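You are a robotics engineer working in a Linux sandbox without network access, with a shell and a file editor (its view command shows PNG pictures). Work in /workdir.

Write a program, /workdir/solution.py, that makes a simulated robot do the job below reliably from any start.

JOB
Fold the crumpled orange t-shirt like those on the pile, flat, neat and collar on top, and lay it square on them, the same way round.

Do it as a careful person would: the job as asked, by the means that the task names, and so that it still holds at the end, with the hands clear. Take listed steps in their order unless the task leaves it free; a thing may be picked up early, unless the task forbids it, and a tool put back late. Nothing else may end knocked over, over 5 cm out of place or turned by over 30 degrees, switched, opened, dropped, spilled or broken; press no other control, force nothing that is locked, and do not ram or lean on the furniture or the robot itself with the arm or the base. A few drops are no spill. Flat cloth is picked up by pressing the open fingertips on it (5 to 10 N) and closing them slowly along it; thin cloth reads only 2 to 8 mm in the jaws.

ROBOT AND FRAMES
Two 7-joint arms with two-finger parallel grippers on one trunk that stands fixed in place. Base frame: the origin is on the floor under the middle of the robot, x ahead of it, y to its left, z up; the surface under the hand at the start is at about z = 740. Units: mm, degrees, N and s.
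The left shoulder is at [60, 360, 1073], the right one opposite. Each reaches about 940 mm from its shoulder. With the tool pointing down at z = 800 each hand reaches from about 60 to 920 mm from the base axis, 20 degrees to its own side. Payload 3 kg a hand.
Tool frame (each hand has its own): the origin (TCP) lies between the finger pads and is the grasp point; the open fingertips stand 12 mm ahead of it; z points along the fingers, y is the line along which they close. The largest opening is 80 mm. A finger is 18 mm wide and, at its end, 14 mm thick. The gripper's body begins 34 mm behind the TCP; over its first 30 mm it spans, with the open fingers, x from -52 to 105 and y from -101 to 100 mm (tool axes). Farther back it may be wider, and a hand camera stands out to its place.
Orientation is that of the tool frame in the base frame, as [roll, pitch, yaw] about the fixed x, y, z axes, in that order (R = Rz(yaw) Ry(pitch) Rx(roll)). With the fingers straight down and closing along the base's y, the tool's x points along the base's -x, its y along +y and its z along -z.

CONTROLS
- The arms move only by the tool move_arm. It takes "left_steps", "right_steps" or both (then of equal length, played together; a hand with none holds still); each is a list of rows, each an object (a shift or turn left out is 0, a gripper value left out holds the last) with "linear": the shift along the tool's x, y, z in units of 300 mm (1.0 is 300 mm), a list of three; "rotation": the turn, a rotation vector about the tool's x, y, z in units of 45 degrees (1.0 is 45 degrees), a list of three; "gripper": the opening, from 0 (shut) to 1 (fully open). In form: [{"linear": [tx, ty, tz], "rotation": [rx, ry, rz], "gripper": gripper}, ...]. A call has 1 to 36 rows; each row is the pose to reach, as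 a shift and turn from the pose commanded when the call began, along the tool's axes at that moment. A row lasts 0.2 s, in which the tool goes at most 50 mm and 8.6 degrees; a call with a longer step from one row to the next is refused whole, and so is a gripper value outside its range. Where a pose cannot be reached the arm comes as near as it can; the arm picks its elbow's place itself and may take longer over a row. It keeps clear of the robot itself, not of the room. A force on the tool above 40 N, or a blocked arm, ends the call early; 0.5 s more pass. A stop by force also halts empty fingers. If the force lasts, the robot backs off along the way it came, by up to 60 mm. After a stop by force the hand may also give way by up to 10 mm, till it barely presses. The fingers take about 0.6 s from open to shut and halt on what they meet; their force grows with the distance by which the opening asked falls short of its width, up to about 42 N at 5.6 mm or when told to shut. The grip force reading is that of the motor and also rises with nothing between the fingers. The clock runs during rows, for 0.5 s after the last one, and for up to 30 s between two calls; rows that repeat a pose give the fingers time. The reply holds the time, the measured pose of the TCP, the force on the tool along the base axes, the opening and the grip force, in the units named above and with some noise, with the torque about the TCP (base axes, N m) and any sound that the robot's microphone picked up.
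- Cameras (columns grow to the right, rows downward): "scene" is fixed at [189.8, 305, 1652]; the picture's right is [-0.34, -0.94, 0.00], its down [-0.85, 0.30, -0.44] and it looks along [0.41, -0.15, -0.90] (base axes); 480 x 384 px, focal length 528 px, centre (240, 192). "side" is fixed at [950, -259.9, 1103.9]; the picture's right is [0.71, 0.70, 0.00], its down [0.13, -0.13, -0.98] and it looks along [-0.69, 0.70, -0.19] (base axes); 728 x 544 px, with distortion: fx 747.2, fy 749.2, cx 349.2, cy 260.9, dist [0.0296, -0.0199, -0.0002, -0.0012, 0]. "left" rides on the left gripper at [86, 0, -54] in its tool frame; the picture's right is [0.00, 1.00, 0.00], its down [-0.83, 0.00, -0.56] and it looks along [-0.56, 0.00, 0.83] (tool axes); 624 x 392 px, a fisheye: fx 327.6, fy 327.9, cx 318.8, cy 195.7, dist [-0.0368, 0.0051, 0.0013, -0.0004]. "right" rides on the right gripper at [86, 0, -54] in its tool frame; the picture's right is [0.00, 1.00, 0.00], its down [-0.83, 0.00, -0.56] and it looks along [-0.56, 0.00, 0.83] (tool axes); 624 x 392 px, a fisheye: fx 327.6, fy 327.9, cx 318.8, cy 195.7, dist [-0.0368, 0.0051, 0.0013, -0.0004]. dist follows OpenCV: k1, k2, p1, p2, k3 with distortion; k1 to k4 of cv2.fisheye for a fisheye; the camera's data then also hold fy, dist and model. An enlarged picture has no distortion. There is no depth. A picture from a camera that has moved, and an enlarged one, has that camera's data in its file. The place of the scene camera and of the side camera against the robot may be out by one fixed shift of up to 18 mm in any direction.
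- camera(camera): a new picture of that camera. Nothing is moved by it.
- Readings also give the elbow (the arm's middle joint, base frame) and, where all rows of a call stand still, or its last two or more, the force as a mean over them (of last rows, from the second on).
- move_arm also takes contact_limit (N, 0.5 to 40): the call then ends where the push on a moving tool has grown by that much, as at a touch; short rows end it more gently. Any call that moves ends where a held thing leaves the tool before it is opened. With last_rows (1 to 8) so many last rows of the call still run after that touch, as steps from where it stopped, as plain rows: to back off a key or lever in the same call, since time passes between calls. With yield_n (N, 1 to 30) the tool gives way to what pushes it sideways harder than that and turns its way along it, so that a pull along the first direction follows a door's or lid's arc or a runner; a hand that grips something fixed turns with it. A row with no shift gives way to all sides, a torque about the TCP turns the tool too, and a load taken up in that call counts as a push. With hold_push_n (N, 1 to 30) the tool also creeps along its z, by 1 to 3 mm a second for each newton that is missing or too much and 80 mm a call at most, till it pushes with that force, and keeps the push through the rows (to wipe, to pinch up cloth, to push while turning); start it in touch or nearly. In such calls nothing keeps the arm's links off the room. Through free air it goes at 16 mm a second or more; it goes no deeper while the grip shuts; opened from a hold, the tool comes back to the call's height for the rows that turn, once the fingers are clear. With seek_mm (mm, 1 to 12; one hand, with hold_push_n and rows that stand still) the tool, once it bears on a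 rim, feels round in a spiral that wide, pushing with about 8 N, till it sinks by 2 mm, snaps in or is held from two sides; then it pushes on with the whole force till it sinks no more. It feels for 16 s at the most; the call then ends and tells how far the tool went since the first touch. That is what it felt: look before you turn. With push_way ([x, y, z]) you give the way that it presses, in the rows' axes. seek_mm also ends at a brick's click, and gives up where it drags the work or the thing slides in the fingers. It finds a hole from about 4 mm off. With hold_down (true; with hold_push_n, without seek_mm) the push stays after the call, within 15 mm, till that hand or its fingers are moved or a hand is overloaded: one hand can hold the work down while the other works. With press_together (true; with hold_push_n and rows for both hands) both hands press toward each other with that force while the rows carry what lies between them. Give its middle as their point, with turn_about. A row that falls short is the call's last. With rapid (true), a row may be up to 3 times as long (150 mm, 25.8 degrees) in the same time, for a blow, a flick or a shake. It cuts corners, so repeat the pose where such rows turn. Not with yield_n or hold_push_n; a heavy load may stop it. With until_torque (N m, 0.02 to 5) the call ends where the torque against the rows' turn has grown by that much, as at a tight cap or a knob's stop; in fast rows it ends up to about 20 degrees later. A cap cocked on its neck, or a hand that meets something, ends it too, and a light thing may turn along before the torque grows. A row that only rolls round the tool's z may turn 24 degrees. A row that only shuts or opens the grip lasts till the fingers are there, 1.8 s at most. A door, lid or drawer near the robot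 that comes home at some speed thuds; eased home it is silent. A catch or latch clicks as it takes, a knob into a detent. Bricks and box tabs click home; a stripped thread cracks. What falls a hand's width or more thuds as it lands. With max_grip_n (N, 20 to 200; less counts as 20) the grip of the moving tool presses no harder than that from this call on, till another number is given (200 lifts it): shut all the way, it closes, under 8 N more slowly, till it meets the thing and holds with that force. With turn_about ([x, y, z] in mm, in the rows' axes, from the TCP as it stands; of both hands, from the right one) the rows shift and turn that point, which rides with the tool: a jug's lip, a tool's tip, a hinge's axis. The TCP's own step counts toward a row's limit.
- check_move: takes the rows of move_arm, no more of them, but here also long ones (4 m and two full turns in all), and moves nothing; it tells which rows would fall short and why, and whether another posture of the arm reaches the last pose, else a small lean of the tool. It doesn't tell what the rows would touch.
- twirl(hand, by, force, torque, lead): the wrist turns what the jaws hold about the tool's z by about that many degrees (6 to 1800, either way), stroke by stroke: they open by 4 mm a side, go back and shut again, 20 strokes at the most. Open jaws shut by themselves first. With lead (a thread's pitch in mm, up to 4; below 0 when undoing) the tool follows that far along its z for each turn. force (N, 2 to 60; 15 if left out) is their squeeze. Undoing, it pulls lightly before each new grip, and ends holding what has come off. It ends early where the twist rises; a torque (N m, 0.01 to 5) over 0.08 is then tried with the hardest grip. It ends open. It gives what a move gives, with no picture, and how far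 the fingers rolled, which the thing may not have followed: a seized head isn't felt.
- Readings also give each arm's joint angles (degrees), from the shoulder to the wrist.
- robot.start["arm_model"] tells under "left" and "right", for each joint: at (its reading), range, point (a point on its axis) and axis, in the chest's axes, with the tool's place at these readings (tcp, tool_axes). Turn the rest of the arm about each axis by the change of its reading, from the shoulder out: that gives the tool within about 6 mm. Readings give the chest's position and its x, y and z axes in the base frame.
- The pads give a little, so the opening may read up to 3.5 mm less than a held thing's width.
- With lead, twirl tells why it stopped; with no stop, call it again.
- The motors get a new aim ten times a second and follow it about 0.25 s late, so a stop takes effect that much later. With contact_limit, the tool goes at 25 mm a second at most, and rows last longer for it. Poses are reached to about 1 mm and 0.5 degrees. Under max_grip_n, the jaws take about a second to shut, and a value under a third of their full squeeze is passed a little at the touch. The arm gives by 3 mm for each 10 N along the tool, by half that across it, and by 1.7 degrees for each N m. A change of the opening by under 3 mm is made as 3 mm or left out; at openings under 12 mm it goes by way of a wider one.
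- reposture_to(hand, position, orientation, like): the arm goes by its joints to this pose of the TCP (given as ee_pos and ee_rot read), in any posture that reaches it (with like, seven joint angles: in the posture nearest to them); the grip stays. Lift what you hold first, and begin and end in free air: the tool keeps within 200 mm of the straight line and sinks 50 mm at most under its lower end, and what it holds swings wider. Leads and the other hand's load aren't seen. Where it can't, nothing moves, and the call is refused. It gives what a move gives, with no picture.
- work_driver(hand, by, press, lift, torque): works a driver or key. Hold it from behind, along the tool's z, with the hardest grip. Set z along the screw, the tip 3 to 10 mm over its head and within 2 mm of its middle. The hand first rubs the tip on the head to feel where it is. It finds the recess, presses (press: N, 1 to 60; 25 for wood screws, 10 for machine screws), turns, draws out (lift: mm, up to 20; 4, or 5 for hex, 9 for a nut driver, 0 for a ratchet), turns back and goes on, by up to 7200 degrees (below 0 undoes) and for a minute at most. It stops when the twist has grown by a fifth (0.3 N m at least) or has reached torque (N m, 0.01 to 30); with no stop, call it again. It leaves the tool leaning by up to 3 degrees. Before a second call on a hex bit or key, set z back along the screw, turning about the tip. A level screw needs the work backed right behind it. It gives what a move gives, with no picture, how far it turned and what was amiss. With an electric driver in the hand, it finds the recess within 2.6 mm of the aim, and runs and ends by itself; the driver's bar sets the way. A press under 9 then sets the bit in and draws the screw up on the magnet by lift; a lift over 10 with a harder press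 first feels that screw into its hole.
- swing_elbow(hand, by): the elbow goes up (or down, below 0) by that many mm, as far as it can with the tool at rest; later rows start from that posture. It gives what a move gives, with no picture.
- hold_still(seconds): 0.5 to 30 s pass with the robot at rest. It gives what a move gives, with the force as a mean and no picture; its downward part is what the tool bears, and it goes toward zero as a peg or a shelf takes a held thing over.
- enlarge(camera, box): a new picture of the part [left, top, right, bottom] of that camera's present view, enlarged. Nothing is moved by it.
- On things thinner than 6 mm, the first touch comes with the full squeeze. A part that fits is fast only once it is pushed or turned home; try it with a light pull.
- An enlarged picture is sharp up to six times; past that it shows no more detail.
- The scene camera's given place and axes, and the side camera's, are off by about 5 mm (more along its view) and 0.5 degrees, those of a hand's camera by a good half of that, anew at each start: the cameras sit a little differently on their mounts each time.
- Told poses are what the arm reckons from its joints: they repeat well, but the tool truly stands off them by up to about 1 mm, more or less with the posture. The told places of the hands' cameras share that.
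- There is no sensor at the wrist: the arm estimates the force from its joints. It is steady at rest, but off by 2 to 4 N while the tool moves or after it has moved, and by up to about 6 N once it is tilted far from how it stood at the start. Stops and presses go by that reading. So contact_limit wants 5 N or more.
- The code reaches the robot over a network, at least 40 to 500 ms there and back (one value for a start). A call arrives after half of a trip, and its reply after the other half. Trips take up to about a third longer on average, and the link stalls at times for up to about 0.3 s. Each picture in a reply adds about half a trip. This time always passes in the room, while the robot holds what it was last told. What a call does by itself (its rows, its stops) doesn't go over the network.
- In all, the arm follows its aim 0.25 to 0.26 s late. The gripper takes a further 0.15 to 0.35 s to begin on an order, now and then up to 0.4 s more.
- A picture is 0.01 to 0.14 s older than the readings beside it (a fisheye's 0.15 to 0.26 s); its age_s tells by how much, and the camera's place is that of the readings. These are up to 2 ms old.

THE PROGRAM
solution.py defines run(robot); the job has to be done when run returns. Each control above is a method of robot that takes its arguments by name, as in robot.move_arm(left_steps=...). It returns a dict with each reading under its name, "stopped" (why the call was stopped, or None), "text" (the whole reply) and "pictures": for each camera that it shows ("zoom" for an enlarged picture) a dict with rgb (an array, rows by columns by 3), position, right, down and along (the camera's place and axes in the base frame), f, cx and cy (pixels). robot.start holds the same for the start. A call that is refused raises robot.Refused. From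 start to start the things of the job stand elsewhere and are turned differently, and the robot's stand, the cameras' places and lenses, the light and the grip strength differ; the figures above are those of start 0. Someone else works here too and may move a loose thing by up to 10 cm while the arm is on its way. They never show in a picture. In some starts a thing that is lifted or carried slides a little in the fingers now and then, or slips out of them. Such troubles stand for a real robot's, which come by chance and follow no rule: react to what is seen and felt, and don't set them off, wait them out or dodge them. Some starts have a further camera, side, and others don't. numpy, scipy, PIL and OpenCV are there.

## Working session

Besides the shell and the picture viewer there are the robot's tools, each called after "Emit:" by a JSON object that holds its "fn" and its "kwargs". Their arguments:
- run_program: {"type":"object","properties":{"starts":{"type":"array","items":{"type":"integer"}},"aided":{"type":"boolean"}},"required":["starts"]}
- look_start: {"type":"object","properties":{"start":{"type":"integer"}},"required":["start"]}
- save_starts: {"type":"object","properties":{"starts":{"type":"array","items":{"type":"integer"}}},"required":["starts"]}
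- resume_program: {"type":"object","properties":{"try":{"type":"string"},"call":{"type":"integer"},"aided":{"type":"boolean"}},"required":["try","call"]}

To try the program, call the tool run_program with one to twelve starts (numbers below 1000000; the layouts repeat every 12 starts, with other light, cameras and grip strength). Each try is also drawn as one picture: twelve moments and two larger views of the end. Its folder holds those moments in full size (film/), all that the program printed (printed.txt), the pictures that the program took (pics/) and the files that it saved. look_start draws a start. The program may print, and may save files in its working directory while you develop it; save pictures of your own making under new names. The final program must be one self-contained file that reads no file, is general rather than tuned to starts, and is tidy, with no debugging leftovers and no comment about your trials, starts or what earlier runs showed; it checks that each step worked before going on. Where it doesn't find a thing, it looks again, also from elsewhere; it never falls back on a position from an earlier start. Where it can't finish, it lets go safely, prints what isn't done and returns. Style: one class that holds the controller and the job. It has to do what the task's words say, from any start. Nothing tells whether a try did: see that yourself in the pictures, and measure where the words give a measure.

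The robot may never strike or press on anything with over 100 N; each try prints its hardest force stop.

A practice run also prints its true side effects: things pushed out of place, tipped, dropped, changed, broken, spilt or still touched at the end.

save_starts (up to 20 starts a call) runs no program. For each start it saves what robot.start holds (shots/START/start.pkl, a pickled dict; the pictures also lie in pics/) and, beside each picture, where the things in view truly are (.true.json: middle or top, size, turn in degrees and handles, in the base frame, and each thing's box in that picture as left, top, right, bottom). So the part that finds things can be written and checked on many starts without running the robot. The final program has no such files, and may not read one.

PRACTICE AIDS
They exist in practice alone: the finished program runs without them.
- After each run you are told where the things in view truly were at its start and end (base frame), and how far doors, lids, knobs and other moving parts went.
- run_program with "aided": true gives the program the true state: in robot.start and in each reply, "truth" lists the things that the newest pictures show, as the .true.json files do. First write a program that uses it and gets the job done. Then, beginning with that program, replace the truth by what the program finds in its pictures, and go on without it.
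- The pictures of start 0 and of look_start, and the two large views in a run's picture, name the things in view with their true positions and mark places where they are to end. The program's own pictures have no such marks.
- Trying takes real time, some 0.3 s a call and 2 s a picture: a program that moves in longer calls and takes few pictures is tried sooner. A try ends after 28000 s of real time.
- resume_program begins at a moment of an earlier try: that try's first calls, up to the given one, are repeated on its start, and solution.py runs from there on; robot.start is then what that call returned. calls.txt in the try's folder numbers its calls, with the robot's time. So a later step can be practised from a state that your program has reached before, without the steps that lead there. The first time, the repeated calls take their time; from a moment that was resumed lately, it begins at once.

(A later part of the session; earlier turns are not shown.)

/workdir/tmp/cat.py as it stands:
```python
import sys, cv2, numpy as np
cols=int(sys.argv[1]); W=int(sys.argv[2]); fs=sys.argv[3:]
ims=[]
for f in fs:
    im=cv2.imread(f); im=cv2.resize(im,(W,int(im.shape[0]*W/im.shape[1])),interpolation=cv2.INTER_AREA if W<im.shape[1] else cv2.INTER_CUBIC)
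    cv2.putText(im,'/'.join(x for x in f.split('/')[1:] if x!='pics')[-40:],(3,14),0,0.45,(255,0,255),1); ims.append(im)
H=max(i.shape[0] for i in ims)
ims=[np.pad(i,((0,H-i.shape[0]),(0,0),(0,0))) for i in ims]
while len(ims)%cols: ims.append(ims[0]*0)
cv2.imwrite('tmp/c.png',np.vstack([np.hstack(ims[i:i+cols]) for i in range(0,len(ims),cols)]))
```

```bash
cd /workdir && python tmp/grid.py 019 2,5,7,9 5,7,8 1.2 380 250 && cat runs/019_start2/log.txt | tail -60
```

```text
  #58 t=149.9 (1041) l[487,318,765] F[0,2,0] o40.3 j[11,148,11,-95] r[615,-147,765] F[1,0,0] o39.6 j[14,115,29,-57]
  #59 t=151.9 (1050) l[428,319,845] F[3,2,1] o40.3 j[26,162,19,-110] r[556,-148,844] F[0,0,0] o39.6 j[19,129,31,-58]
  #60 t=156.0 (1052) l[551,328,1292] F[2,0,1] o79.9 j[30,82,112,4] r[509,-173,1291] F[0,-1,0] o79.5 j[19,85,110,21]
  #61 t=158.0 (1054) l[550,327,1292] F[2,2,0] o79.9 j[30,82,112,4] r[509,-173,1291] F[0,-1,0] o79.5 j[19,85,110,21]
map 5 after call 63 767.0 own [[608, -162, 754], [512, -151, 757], [583, 393, 746], [498, 338, 766]] neck [536.0, 500.0, 742.0] cor [[687, -165, 751], [673, 473, 751], [392, 488, 750], [408, -165, 751]] {True: ([530.0, -444.0], -89.0), False: ([536.0, -452.0], -91.0)}
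packet [ 545.4 -164.4] 91.9 680.0 289.4 0.6
corners [  -6. -113.] [  2. 113.]
corners [ 647. -122.] [661. 117.]
  #64 t=164.9 (1060) l[658,-153,862] F[2,2,0] o48.1 j[40,53,71,-122] r[432,-151,861] F[0,0,-1] o47.4 j[25,157,5,65]
  #65 t=167.3 (1063) l[658,-152,863] F[0,0,2] o48.1 j[-1,55,65,-134] r[432,-150,861] F[0,0,-1] o47.4 j[25,157,5,64]
  #66 t=169.0 (1063) l[658,-152,863] F[1,0,1] o48.1 j[-1,55,65,-134] r[432,-152,862] F[0,0,-1] o47.4 j[45,156,7,68]
  #67 t=170.6 (1066) l[658,-153,773] F[1,2,2] o48.1 j[-1,50,60,-134] r[432,-151,774] F[0,0,0] o47.4 j[27,143,11,112]
  #68 t=173.5 (1085) l[658,-154,756] F[1,3,2] o48.1 j[0,47,60,-133] r[432,-151,757] F[0,0,1] o47.4 j[27,141,13,116]
  #69 t=174.7 (1094) l[658,-153,756] F[1,2,7] o48.1 j[0,49,58,-133] r[432,-151,757] F[0,0,1] o47.4 j[27,141,13,116]
  #70 t=175.8 (1101) l[658,-153,756] F[1,2,7] o48.1 j[0,49,58,-133] r[432,-151,756] F[0,0,8] o47.4 j[27,141,13,116]
  #71 t=177.7 (1118) l[659,-152,756] F[2,3,9] o24.4 j[0,49,58,-133] r[431,-150,757] F[-2,2,9] o21.8 j[27,141,12,116]
  #72 t=183.5 (1171) l[658,-153,757] F[1,2,9] o3.7 j[0,49,58,-133] r[431,-150,757] F[-2,1,11] o8.9 j[27,141,12,117]
draw 140
  #73 t=185.7 (1197) l[661,-260,804] F[0,2,1] o3.3 j[4,48,34,-130] r[435,-261,804] F[0,1,-2] o4.4 j[36,152,12,92]
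  #74 t=190.5 (1247) l[649,136,959] F[0,0,1] o3.3 j[2,108,51,-157] r[422,135,960] F[0,0,0] o4.4 j[52,116,48,83]
map 6 after call 76 971.0 own [[597, 141, 965], [503, 123, 960], [571, 263, 746], [490, 205, 766]] neck [519.0, 369.0, 742.0] cor [[680, 16, 757], [658, 348, 751], [375, 350, 750], [386, 15, 749]] {True: ([530.0, -444.0], -89.0), False: ([536.0, -452.0], -91.0)}
corners [ 526. -108.] [526. 137.]
  #77 t=194.8 (1296) l[639,318,768] F[-2,-1,4] o3.3 j[-3,119,26,-178] r[393,308,771] F[2,0,2] o4.4 j[36,76,53,95]
  snap 78
  #79 t=196.8 (1316) l[639,318,768] F[1,1,1] o39.6 j[-3,119,26,-178] r[393,308,770] F[0,0,0] o39.6 j[36,76,53,95]
  #80 t=198.8 (1334) l[638,364,847] F[1,2,0] o39.6 j[-2,122,34,-181] r[392,354,850] F[0,0,-1] o39.6 j[38,63,63,88]
  #81 t=200.3 (1336) l[636,364,967] F[2,1,1] o39.6 j[-4,120,48,-180] r[393,354,969] F[1,-1,0] o39.6 j[42,61,73,84]
  #82 t=205.9 (1341) l[453,322,1288] F[1,2,1] o79.5 j[5,103,109,4] r[520,-446,1002] F[0,0,0] o79.5 j[103,135,74,-60]
  #83 t=210.3 (1344) l[453,322,1288] F[2,1,2] o79.5 j[5,103,109,3] r[522,-445,1002] F[0,1,-1] o79.5 j[-2,139,49,-100]
aside 150
  #84 t=212.1 (1346) l[453,322,1288] F[1,3,0] o79.5 j[5,103,109,3] r[531,-632,902] F[-1,0,1] o79.5 j[-11,128,38,-122]
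  #85 t=214.0 (1348) l[453,322,1288] F[0,1,0] o79.5 j[5,103,109,3] r[531,-627,759] F[-1,0,1] o79.5 j[-6,126,21,-124]
  #86 t=217.4 (1352) l[453,322,1288] F[1,0,0] o79.5 j[5,103,109,3] r[531,-451,758] F[0,-3,0] o79.5 j[-6,138,15,-106]
  snap 87
  #88 t=220.3 (1356) l[453,322,1288] F[1,2,1] o79.5 j[5,103,109,3] r[531,-502,902] F[0,0,-1] o79.5 j[-10,139,35,-107]
  #89 t=223.7 (1358) l[453,322,1288] F[1,1,2] o79.5 j[5,103,109,3] r[493,-295,1292] F[0,0,0] o79.5 j[8,94,110,7]
pile [ 523.  -296.8] 1.0 (355.91607666015625, 278.7337341308594)
map 7 after call 91 783.0 own [[589, 352, 746], [479, 356, 747], [571, 266, 745], [488, 215, 756]] neck [521.0, 371.0, 742.0] cor [[671, 48, 776], [657, 355, 746], [375, 350, 756], [382, 39, 750]] {True: ([530.0, -297.0], -88.0), False: ([536.0, -300.0], -90.0)}
packet [531.5  33.5] 93.5 354.0 294.5 -2.3
corners [ 322. -120.] [331. 119.]
  #92 t=231.3 (1366) l[633,342,858] F[1,0,1] o57.4 j[2,123,34,-183] r[394,335,862] F[-1,0,-2] o57.7 j[22,65,63,81]
  #93 t=232.8 (1369) l[634,342,785] F[0,2,1] o57.4 j[1,121,26,-185] r[393,335,788] F[0,0,-1] o57.7 j[19,62,58,83]
  #94 t=236.4 (1393) l[635,342,759] F[0,1,4] o57.7 j[2,120,24,-186] r[393,335,760] F[0,0,0] o57.7 j[18,60,57,83]
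  #95 t=238.0 (1407) l[634,342,760] F[1,1,3] o57.7 j[2,120,24,-185] r[393,336,758] F[-1,0,1] o57.7 j[18,60,56,83]
  #96 t=239.0 (1415) l[634,342,759] F[2,0,5] o57.7 j[2,120,24,-185] r[394,336,758] F[-1,-1,3] o57.7 j[18,60,56,83]
  #97 t=240.8 (1432) l[635,341,760] F[-1,0,6] o28.9 j[2,120,24,-185] r[394,336,759] F[-1,-1,5] o29.6 j[18,60,57,83]
  #98 t=242.7 (1453) l[635,342,761] F[-1,1,8] o5.9 j[3,120,24,-186] r[394,337,761] F[1,-1,9] o8.1 j[18,60,56,83]
  #99 t=250.8 (1528) l[374,-8,1110] F[0,0,1] o5.2 j[15,127,66,-42] r[380,-254,1116] F[1,1,0] o6.3 j[-8,152,68,-80]
  #100 t=253.2 (1548) l[363,-176,1102] F[1,0,-1] o5.2 j[22,100,69,-26] r[371,-421,1109] F[0,1,-2] o6.3 j[-24,150,75,-98]
  snap 101
  #102 t=258.2 (1598) l[626,-171,813] F[-1,2,5] o5.5 j[11,59,59,-41] r[642,-414,810] F[-2,1,4] o6.7 j[-24,114,44,-130]
  snap 103
  #104 t=264.5 (1650) l[626,-170,811] F[2,2,1] o40.3 j[11,60,59,-41] r[642,-415,808] F[0,0,0] o39.6 j[-24,114,44,-130]
  #105 t=266.5 (1665) l[685,-170,890] F[1,2,1] o40.3 j[12,48,63,-45] r[700,-414,889] F[0,0,0] o39.6 j[-27,102,56,-122]
  #106 t=268.6 (1667) l[684,-170,991] F[0,1,0] o40.3 j[12,49,68,-45] r[699,-414,988] F[0,1,0] o39.6 j[-31,100,65,-116]
  #107 t=272.3 (1669) l[449,350,1291] F[2,1,1] o79.9 j[-3,103,110,2] r[495,-299,1288] F[1,-1,0] o79.5 j[-24,95,110,11]
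map 8 after call 109 830.0 own [[675, -215, 800], [658, -321, 791], [502, -291, 796], [496, -263, 784]] neck [664.0, -283.0, 796.0] cor [[692, -411, 790], [682, -142, 781], [388, -152, 803], [378, -451, 791]] {True: ([530.0, -297.0], -88.0), False: ([536.0, -300.0], -90.0)}
  #110 t=277.0 (1676) l[449,350,1292] F[2,2,2] o79.9 j[-3,103,110,2] r[531,-108,899] F[0,-3,-1] o79.5 j[-13,109,75,-36]
  #111 t=278.8 (1677) l[449,350,1292] F[2,2,1] o79.9 j[-3,103,110,2] r[531,-112,756] F[0,-1,2] o79.5 j[-11,106,63,-30]
  #112 t=281.8 (1695) l[449,350,1292] F[1,1,1] o79.9 j[-3,103,110,2] r[533,-243,760] F[-1,-1,0] o79.5 j[-18,121,52,-33] !! ['stopped in row 11 (right hand): the force on the tool passed its limit at 40 N (the readings are from after the stop); the commanded pose is now the measured one']
```

View /workdir/tmp/c.png

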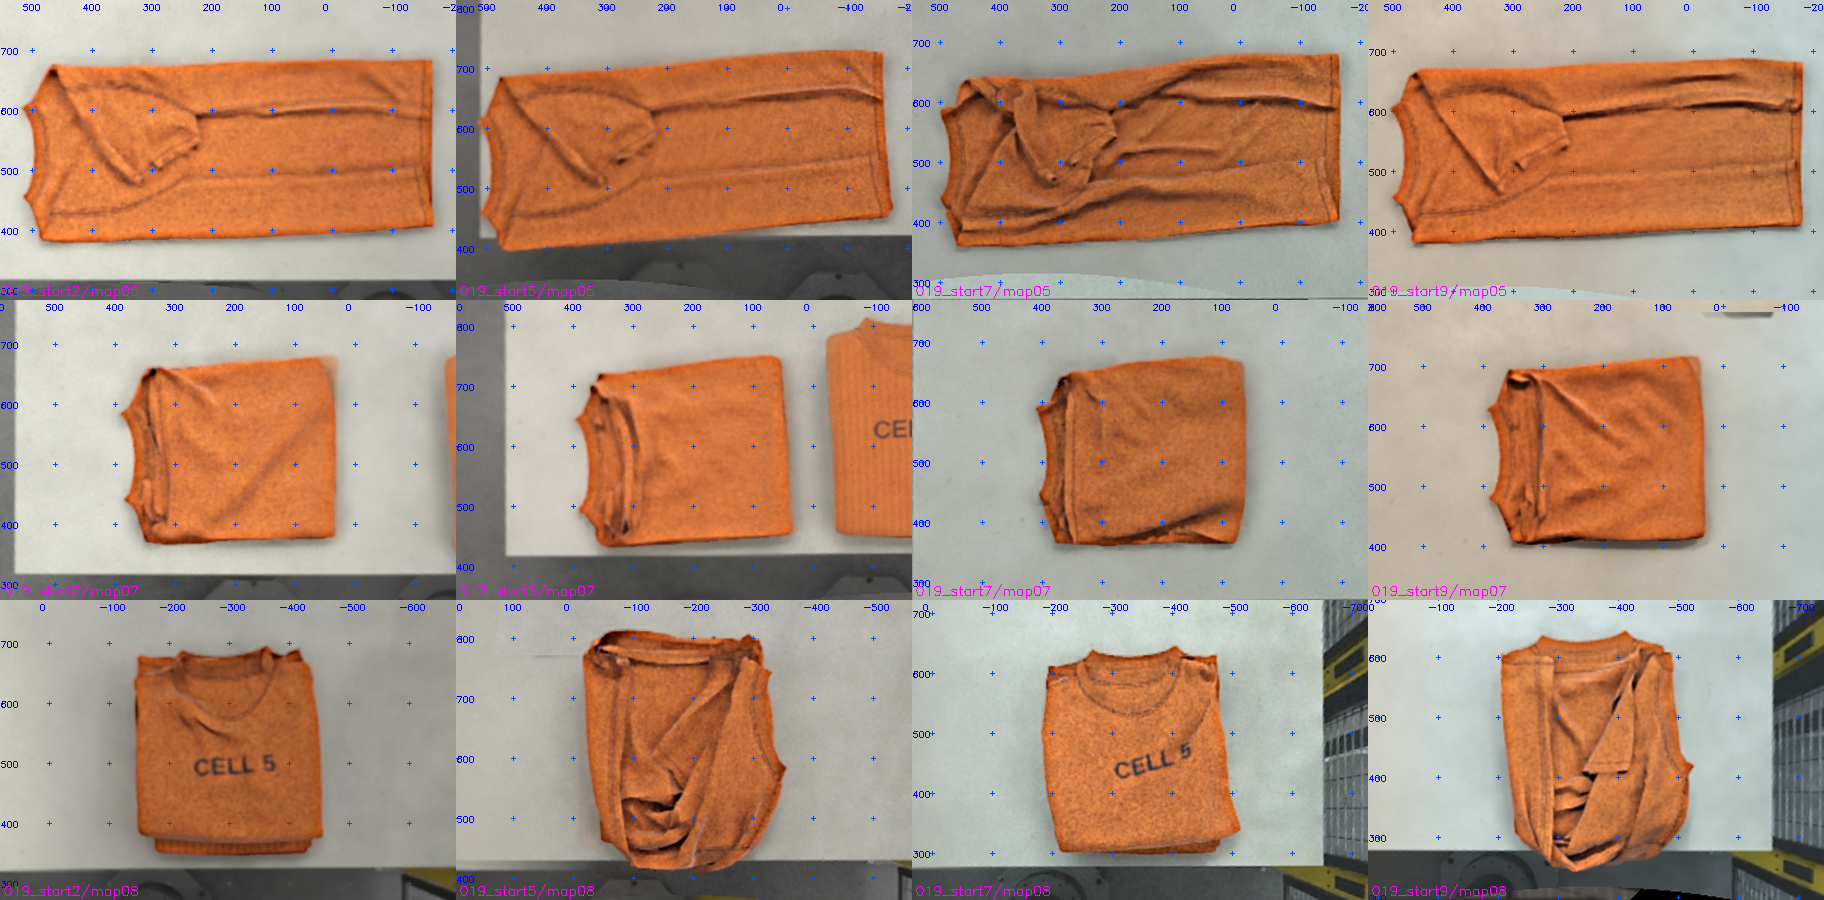

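View /workdir/start0/pics/000_scene.png

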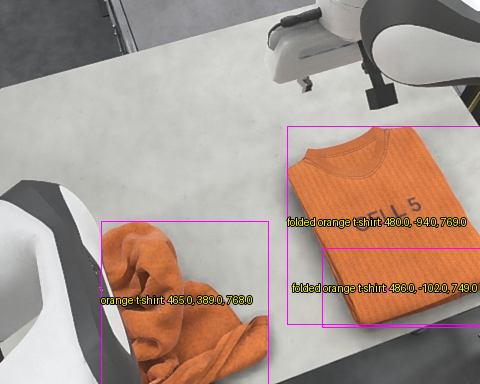

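```bash
cd /workdir && ls runs/019_start2/pics runs/019_start7/pics runs/019_start1/pics runs/019_start9/pics; cat shots/2/pics/*right*.true.json | head -60
```

```text
runs/019_start1/pics:
000_left.json
000_left.png
000_right.json
000_right.png
000_scene.json
000_scene.png
000_side.json
000_side.png
002_left.json
002_left.png
003_right.json
003_right.png
016_side.json
016_side.png
024_left.json
024_left.png
035_side.json
035_side.png
038_side.json
038_side.png
043_left.json
043_left.png
044_right.json
044_right.png
068_side.json
068_side.png
071_side.json
071_side.png
076_left.json
076_left.png
077_right.json
077_right.png
088_side.json
088_side.png
094_left.json
094_left.png
095_right.json
095_right.png
120_left.json
120_left.png
121_right.json
121_right.png
123_side.json
123_side.png
135_side.json
135_side.png
138_left.json
138_left.png
139_right.json
139_right.png
163_side.json
163_side.png
166_side.json
166_side.png
172_left.json
172_left.png
173_right.json
173_right.png

runs/019_start2/pics:
000_left.json
000_left.png
000_right.json
000_right.png
000_scene.json
000_scene.png
000_side.json
000_side.png
002_left.json
002_left.png
003_right.json
003_right.png
016_side.json
016_side.png
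024_left.json
024_left.png
035_side.json
035_side.png
038_side.json
038_side.png
043_left.json
043_left.png
044_right.json
044_right.png
056_side.json
056_side.png
059_side.json
059_side.png
064_left.json
064_left.png
065_right.json
065_right.png
077_side.json
077_side.png
083_left.json
083_left.png
084_right.json
084_right.png
099_left.json
099_left.png
100_right.json
100_right.png
102_side.json
102_side.png
113_side.json
113_side.png
117_left.json
117_left.png
118_right.json
118_right.png
130_side.json
130_side.png
132_side.json
132_side.png
138_left.json
138_left.png
139_right.json
139_right.png

runs/019_start7/pics:
000_left.json
000_left.png
000_right.json
000_right.png
000_scene.json
000_scene.png
000_side.json
000_side.png
002_left.json
002_left.png
003_right.json
003_right.png
016_side.json
016_side.png
024_left.json
024_left.png
035_side.json
035_side.png
038_side.json
038_side.png
043_left.json
043_left.png
044_right.json
044_right.png
057_side.json
057_side.png
060_side.json
060_side.png
065_left.json
065_left.png
066_right.json
066_right.png
077_side.json
077_side.png
084_left.json
084_left.png
085_right.json
085_right.png
098_left.json
098_left.png
099_right.json
099_right.png
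102_side.json
102_side.png
113_side.json
113_side.png
116_left.json
116_left.png
117_right.json
117_right.png
129_side.json
129_side.png
132_side.json
132_side.png
137_left.json
137_left.png
138_right.json
138_right.png
143_side.json
143_side.png
147_left.json
147_left.png
148_right.json
148_right.png
153_right.json
153_right.png

runs/019_start9/pics:
000_left.json
000_left.png
000_right.json
000_right.png
000_scene.json
000_scene.png
000_side.json
000_side.png
002_left.json
002_left.png
003_right.json
003_right.png
016_side.json
016_side.png
024_left.json
024_left.png
035_side.json
035_side.png
038_side.json
038_side.png
043_left.json
043_left.png
044_right.json
044_right.png
057_side.json
057_side.png
060_side.json
060_side.png
065_left.json
065_left.png
066_right.json
066_right.png
077_side.json
077_side.png
082_left.json
082_left.png
083_right.json
083_right.png
097_left.json
097_left.png
098_right.json
098_right.png
100_side.json
100_side.png
111_side.json
111_side.png
115_left.json
115_left.png
116_right.json
116_right.png
128_side.json
128_side.png
130_side.json
130_side.png
136_left.json
136_left.png
137_right.json
137_right.png
142_side.json
142_side.png
146_left.json
146_left.png
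147_right.json
147_right.png
152_right.json
152_right.png
{"time_s": 0.0, "things": [{"name": "orange t-shirt", "centre": [577.0, 43.0, 768.0], "corners": [[707.0, -36.0, 779.0], [699.0, 152.0, 749.0], [447.0, 289.0, 742.0], [401.0, -119.0, 752.0]], "top_z": 848.0, "own_corners": [[457.0, -154.0, 745.0], [447.0, 289.0, 742.0], [691.0, 54.0, 745.0], [653.0, -12.0, 741.0]], "lies_open": 0.27, "neck": [643.0, 56.0, 779.0], "box": [428, -50, 667, 213]}, {"name": "folded orange t-shirt", "centre": [530.0, -444.0, 769.0], "size": [286.0, 372.0, 20.0], "yaw": -89.0, "tilt": 0, "foot_top_z": [760.0, 779.0], "box": [25, -99, 312, 200]}, {"name": "folded orange t-shirt", "centre": [536.0, -452.0, 749.0], "size": [286.0, 372.0, 20.0], "yaw": -91.0, "tilt": 0, "foot_top_z": [736.0, 762.0], "box": [64, -99, 300, 4]}]}
```

```bash
cd /workdir && python tmp/cat.py 3 640 runs/019_start2/pics/{102,130,132}_side.png runs/019_start7/pics/{102,129,132,143}_side.png runs/019_start7/end_side.png runs/019_start2/pics/113_side.png; ls runs/019_start7/film
```

```text
00_0s.png
01_20s.png
02_40s.png
03_63s.png
04_83s.png
05_103s.png
06_117s.png
07_147s.png
08_180s.png
09_214s.png
10_262s.png
11_304s.png
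```

View /workdir/tmp/c.png

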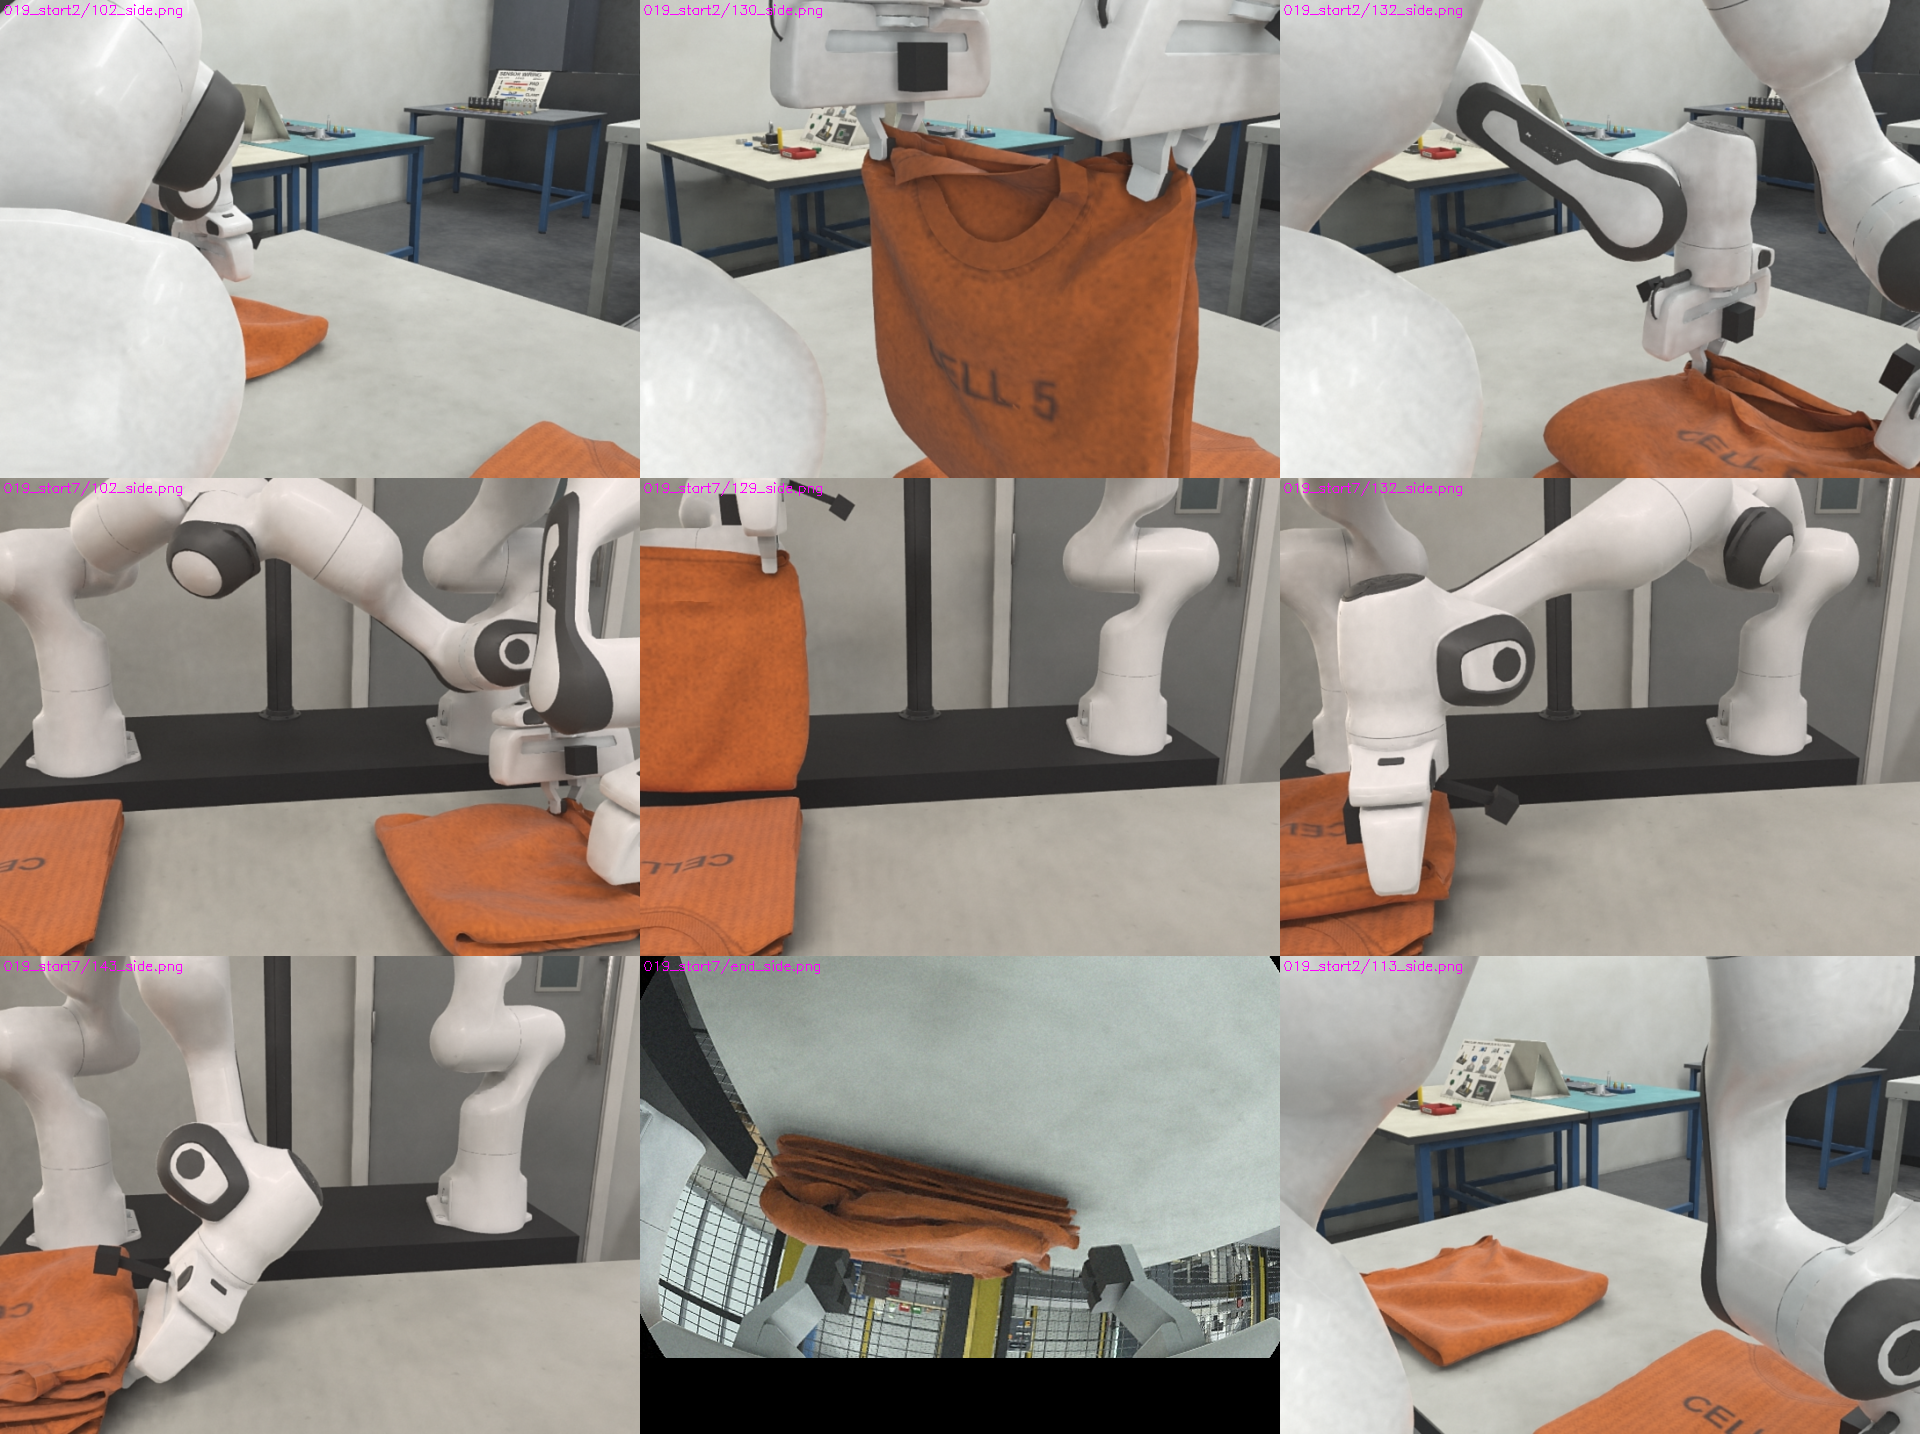

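```bash
cd /workdir && for s in 5 9 10 7 1; do echo "== $s"; head -1 runs/019_start$s/log.txt; awk '/^map 7/{f=1} f{print} /^map 8/{f=0}' runs/019_start$s/log.txt | sed -e 's/ j\[[^]]*\]//g' | cut -c1-200 | head -13; done
```

```text
== 5
variant {'TIP_GRIP': (32, 46), 'SIDE_SPAN': 600.0, 'CREASE_SPAN': 630.0, 'HEM_BITE': 38.0, 'PACKET_BITE': 38.0, 'LANDING_DRAG': 0.0}
map 7 after call 100 780.0 own [[655, 374, 749], [518, 347, 748], [644, 273, 745], [555, 229, 762]] neck [576.0, 381.0, 742.0] cor [[742, 58, 755], [725, 361, 752], [445, 365, 748], [458, 40, 764]] {T
packet [606.3  43.2] 95.9 356.0 296.1 -3.5
corners [ 319. -119.] [334. 116.]
  #101 t=228.0 (1456) l[692,363,861] F[1,0,0] o57.9 r[457,354,862] F[-1,2,0] o57.9
  #102 t=229.4 (1459) l[692,363,788] F[1,-1,-1] o57.9 r[457,354,788] F[1,1,1] o57.9
  #103 t=232.8 (1482) l[692,362,760] F[2,-1,2] o57.9 r[457,355,761] F[1,2,3] o57.9
  #104 t=234.4 (1494) l[693,363,758] F[0,0,1] o57.9 r[457,355,761] F[1,2,3] o57.9
  #105 t=235.2 (1499) l[693,363,757] F[0,0,7] o57.9 r[457,355,761] F[1,0,5] o57.6
  #106 t=236.7 (1512) l[693,362,758] F[2,-1,8] o29.4 r[457,355,760] F[1,1,3] o28.8
  #107 t=238.7 (1536) l[693,363,759] F[0,0,8] o3.9 r[457,355,762] F[2,1,4] o6.0
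  #108 t=239.5 (1544) l[692,363,760] F[0,0,2] o3.9 r[457,355,762] F[2,1,4] o6.0
  #109 t=240.9 (1554) l[692,363,759] F[0,0,3] o39.9 r[457,355,762] F[2,1,4] o6.0
  #110 t=242.6 (1570) l[692,362,838] F[-1,0,-2] o39.9 r[457,355,762] F[2,1,6] o6.0
== 9
variant {'TIP_GRIP': (22, 32), 'SIDE_SPAN': 600.0, 'CREASE_SPAN': 615.0, 'HEM_BITE': 30.0, 'PACKET_BITE': 38.0, 'LANDING_DRAG': 28.0}
map 7 after call 90 782.0 own [[622, 359, 748], [449, 308, 749], [607, 272, 745], [508, 232, 758]] neck [558.0, 376.0, 742.0] cor [[704, 55, 775], [696, 358, 749], [411, 356, 760], [413, 38, 754]] {Tr
packet [565.5  34.4] 93.0 358.0 294.4 -5.2
corners [ 330. -119.] [333. 119.]
  #91 t=208.2 (1269) l[666,362,860] F[0,-1,0] o58.1 r[428,352,864] F[-1,1,1] o58.1
  #92 t=209.6 (1273) l[666,362,785] F[0,-3,1] o58.1 r[427,352,790] F[1,2,1] o58.1
  #93 t=213.5 (1303) l[667,361,758] F[-1,-1,2] o58.1 r[427,353,761] F[0,1,4] o58.1
  #94 t=215.1 (1316) l[666,362,759] F[0,0,0] o58.1 r[427,352,760] F[-1,1,3] o58.1
  #95 t=216.0 (1323) l[667,361,758] F[0,0,2] o58.1 r[427,352,760] F[-1,1,6] o58.1
  #96 t=217.3 (1335) l[667,360,759] F[1,-2,3] o27.6 r[428,352,760] F[-2,-1,8] o28.6
  #97 t=219.6 (1357) l[667,362,760] F[-1,-1,4] o4.3 r[428,353,761] F[0,0,11] o8.2
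  #98 t=228.6 (1434) l[381,30,1121] F[-2,-2,-1] o3.8 r[388,-212,1123] F[-2,0,-2] o2.9
  #99 t=231.5 (1456) l[281,-226,1122] F[-2,0,0] o3.8 r[289,-469,1124] F[-1,2,-2] o2.9
  snap 100
== 10
variant {'TIP_GRIP': (32, 46), 'SIDE_SPAN': 600.0, 'CREASE_SPAN': 600.0, 'HEM_BITE': 38.0, 'PACKET_BITE': 50.0, 'LANDING_DRAG': 12.0}
map 7 after call 84 785.0 own [[549, 404, 746], [397, 386, 750], [534, 313, 751], [475, 282, 764]] neck [490.0, 421.0, 742.0] cor [[636, 112, 766], [621, 406, 746], [348, 409, 747], [347, 95, 751]] {T
packet [498.9  93.8] 94.3 343.0 292.4 -4.1
corners [ 315. -118.] [328. 113.]
  #85 t=197.9 (1364) l[595,395,862] F[1,0,0] o58.0 r[361,391,861] F[0,0,0] o58.0
  #86 t=199.0 (1366) l[596,395,789] F[1,0,-1] o58.0 r[362,391,789] F[-2,1,2] o58.0
  #87 t=202.4 (1386) l[595,395,761] F[2,0,2] o58.0 r[362,391,762] F[-1,0,2] o58.0
  #88 t=203.8 (1399) l[596,396,760] F[2,0,5] o58.0 r[362,391,762] F[-1,1,1] o58.0
  #89 t=204.6 (1406) l[596,395,759] F[2,0,7] o58.0 r[362,391,762] F[-1,-1,4] o57.6
  #90 t=205.7 (1417) l[596,394,760] F[2,-2,8] o27.6 r[362,391,761] F[0,0,2] o28.8
  #91 t=207.7 (1437) l[596,395,760] F[2,-2,9] o4.4 r[362,391,761] F[1,0,3] o5.6
  #92 t=215.3 (1500) l[602,-74,1091] F[1,1,0] o4.2 r[366,-71,1109] F[1,1,0] o4.6
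  snap 93
  #94 t=220.7 (1545) l[600,-339,806] F[-1,2,6] o4.4 r[366,-351,813] F[2,2,1] o4.6
== 7
variant {'TIP_GRIP': (32, 46), 'SIDE_SPAN': 575.0, 'CREASE_SPAN': 615.0, 'HEM_BITE': 38.0, 'PACKET_BITE': 50.0, 'LANDING_DRAG': 28.0}
map 7 after call 91 786.0 own [[599, 375, 756], [440, 352, 751], [565, 294, 754], [495, 250, 758]] neck [528.0, 394.0, 742.0] cor [[663, 76, 763], [642, 369, 759], [370, 377, 753], [369, 76, 746]] {Tr
packet [525.7  63.7] 93.8 346.0 301.2 -5.5
corners [ 312. -109.] [331. 116.]
  #92 t=227.5 (1380) l[613,363,859] F[-1,-1,1] o57.6 r[391,364,860] F[-2,2,-1] o57.6
  #93 t=229.8 (1383) l[613,362,784] F[0,0,2] o57.6 r[391,364,786] F[0,2,0] o57.6
  #94 t=233.6 (1409) l[614,362,759] F[-1,-1,4] o57.9 r[391,365,759] F[1,3,2] o57.9
  #95 t=235.4 (1422) l[614,362,760] F[0,0,2] o57.6 r[390,365,759] F[-1,2,2] o57.9
  #96 t=236.4 (1430) l[614,362,759] F[0,0,3] o57.6 r[391,364,758] F[-2,2,6] o57.4
  #97 t=238.3 (1448) l[615,361,760] F[0,-2,5] o29.7 r[391,364,759] F[-1,0,5] o29.3
  #98 t=244.2 (1511) l[615,362,761] F[-2,-2,8] o8.4 r[391,365,759] F[-1,0,8] o7.7
  #99 t=253.7 (1593) l[354,12,1093] F[1,-2,0] o6.6 r[359,-218,1112] F[2,1,-1] o7.0
  #100 t=256.6 (1616) l[290,-232,1092] F[0,0,1] o6.6 r[295,-462,1110] F[1,1,-1] o7.0
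  snap 101
== 1
variant {'TIP_GRIP': (32, 46), 'SIDE_SPAN': 575.0, 'CREASE_SPAN': 600.0, 'HEM_BITE': 30.0, 'PACKET_BITE': 38.0, 'LANDING_DRAG': 12.0}
map 7 after call 111 799.0 own [[575, 332, 748], [445, 363, 756], [566, 249, 745], [480, 230, 755]] neck [489.0, 368.0, 742.0] cor [[643, 52, 768], [623, 339, 762], [365, 365, 764], [367, 43, 759]] {T
packet [502.7  43.4] 92.2 339.0 290.0 0.4
corners [ 305. -110.] [334. 115.]
  #112 t=234.5 (1526) l[600,344,861] F[0,1,-1] o57.7 r[377,364,860] F[2,2,-1] o57.7
  #113 t=236.2 (1527) l[601,343,862] F[0,1,0] o57.7 r[377,364,860] F[1,2,0] o57.7
  #114 t=237.5 (1530) l[602,344,788] F[0,2,1] o57.7 r[377,364,787] F[-1,1,2] o57.7
  #115 t=241.1 (1560) l[602,344,759] F[0,2,2] o57.7 r[377,364,760] F[-2,0,3] o57.7
  #116 t=242.6 (1572) l[602,344,758] F[0,2,3] o57.7 r[377,364,761] F[-1,1,2] o57.7
  #117 t=243.4 (1577) l[602,344,757] F[0,1,5] o57.7 r[377,364,760] F[-1,1,3] o57.7
  #118 t=244.7 (1587) l[602,343,757] F[-1,-1,7] o29.0 r[377,364,761] F[-1,0,4] o28.7
  #119 t=250.3 (1631) l[603,344,758] F[0,2,9] o3.8 r[378,364,761] F[-1,0,5] o3.5
  #120 t=251.1 (1638) l[602,344,760] F[1,2,5] o3.5 r[378,363,762] F[0,1,1] o3.5
  #121 t=253.4 (1652) l[602,345,760] F[1,2,1] o39.5 r[377,364,762] F[0,2,1] o40.6
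```

```bash
cd /workdir && awk '/^map 5/{f=1} f{print}' runs/019_start11/log.txt | cut -c1-420; grep -E "^(work|table|pile)" runs/019_start*/log.txt | awk -F: '{print $1, $2}' | sed 's/runs.019_//;s/.log.txt//' | grep -E "work|table"; tail -40 runs/019_start11/full.txt | cut -c1-300; python tmp/cat.py 2 900 runs/019_start11/film/1[01]*.png
```

```text
map 5 after call 71 777.0 own [[551, -290, 745], [425, -262, 746], [503, 253, 753], [429, 226, 763]] neck [455.0, 369.0, 742.0] cor [[613, -288, 742], [588, 341, 756], [313, 362, 747], [343, -288, 743]] {True: ([530.0, -644.0], -89.0), False: ([536.0, -652.0], -91.0)}
packet [ 474.5 -282.8] 92.7 669.0 287.9 0.1
corners [  -9. -111.] [  4. 114.]
corners [ 628. -121.] [655. 113.]
  #72 t=157.5 (1105) l[571,-203,932] F[0,0,1] o47.8 j[29,82,56,-67] r[372,-280,918] F[0,1,2] o47.9 j[32,163,47,-6] !! ['left hand SHORT: row 22 (row 22: the arm would meet the other arm; short by 25.0 mm and 7.0 degrees)', 'right hand SHORT: row 22 (row 22: the arm would meet the other arm; short by 6.0 mm and 0.0 degrees)']
refused it found no way there; nothing moved
refused it found no way there; nothing moved
  #75 t=158.5 (1106) l[572,-204,930] F[1,-2,-2] o47.8 j[29,82,56,-67] r[372,-281,917] F[0,-1,0] o47.9 j[32,163,47,-6] !! ['stopped in row 2 (left hand): the arm was blocked (arm near the other arm); the commanded pose is now the measured one', 'left hand SHORT: row 1 (row 1: the arm would meet the other arm; short by 21.0 mm and 3.0 degrees)', 'right hand SHORT: row 1 (row 1: the arm would meet the other arm; short b
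start0 table 268.0 922.0 -380.0
start0 work [459.9  86.7]
start1 table 318.0 474.0 -828.0
start1 work [ 530. -191.]
start10 table 272.0 922.0 -380.0
start10 work [456.6  91. ]
start11 table 320.0 370.0 -928.0
start11 work [ 470. -295.]
start2 table 316.0 576.0 -732.0
start2 work [ 530.  -173.4]
start3 table 418.0 664.0 -632.0
start3 work [ 568.  -127.3]
start4 table 414.0 626.0 -686.0
start4 work [ 564.  -132.5]
start5 table 416.0 516.0 -784.0
start5 work [ 566. -149.]
start6 table 419.0 522.0 -774.0
start6 work [ 569. -143.]
start7 table 268.0 624.0 -676.0
start7 work [ 530.  -173.4]
start8 table 418.0 805.0 -524.0
start8 work [568. -55.]
start9 table 272.0 620.0 -680.0
start9 work [ 530.  -173.4]
left hand out of reach, approached as far as the arm can: row 22 (row 22: the arm would meet the other arm; short by 25.0 mm and 7.0 degrees)
right_ee_pos: [371.9, -280.5, 917.8]
right_ee_rot: [176.9, -9.2, -177.4]
right_contact_force: [0.4, 0.8, 1.7]
right_moment: [-0.05, -0.2, 0.03]
right_opening: 47.9
right_gripper_force: 0.1
right_joint angles: [-16.8, -22.0, 32.3, 162.7, 22.3, 47.2, -6.4]
right_elbow: [21.0, -302.0, 1392.1]
right hand out of reach, approached as far as the arm can: row 22 (row 22: the arm would meet the other arm; short by 6.0 mm and 0.0 degrees)
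left joints allow a turn about the tool's z of: [140.0, 0.0]
right joints allow a turn about the tool's z of: [0.0, -220.0]
chest position: [0.0, -0.2, 1073.0]
chest axes: [[1.0, 0.0, 0.0], [0.0, 1.0, 0.0], [0.0, 0.0, 1.0]]
--- #75 move_arm {'left_steps': 6, 'right_steps': 6} 
time: 158.5
left_ee_pos: [571.6, -203.5, 930.3]
left_ee_rot: [169.3, -25.4, 32.8]
left_contact_force: [0.6, -2.1, -1.5]
left_moment: [0.24, -0.15, 0.09]
left_opening: 47.8
left_gripper_force: 0.1
left_joint angles: [30.2, 44.8, 29.2, 82.0, -55.9, 55.5, -67.4]
left_elbow: [276.1, 187.0, 1246.2]
left hand out of reach, approached as far as the arm can: row 1 (row 1: the arm would meet the other arm; short by 21.0 mm and 3.0 degrees)
right_ee_pos: [372.1, -280.7, 916.6]
right_ee_rot: [176.9, -9.2, -177.4]
right_contact_force: [0.2, -1.0, -0.3]
right_moment: [0.06, -0.02, -0.07]
right_opening: 47.9
right_gripper_force: 0.0
right_joint angles: [-16.7, -21.7, 32.2, 162.7, 22.2, 46.9, -6.3]
right_elbow: [23.3, -302.9, 1392.2]
right hand out of reach, approached as far as the arm can: row 1 (row 1: the arm would meet the other arm; short by 14.0 mm and 1.0 degrees)
left joints allow a turn about the tool's z of: [140.0, -20.0]
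right joints allow a turn about the tool's z of: [0.0, -100.0]
chest position: [0.4, -0.6, 1073.0]
chest axes: [[1.0, 0.0, -0.0004], [0.0, 1.0, 0.0004], [0.0004, -0.0004, 1.0]]
stops so far: 1
stopped in row 2 (left hand): the arm was blocked (arm near the other arm); the commanded pose is now the measured one
```

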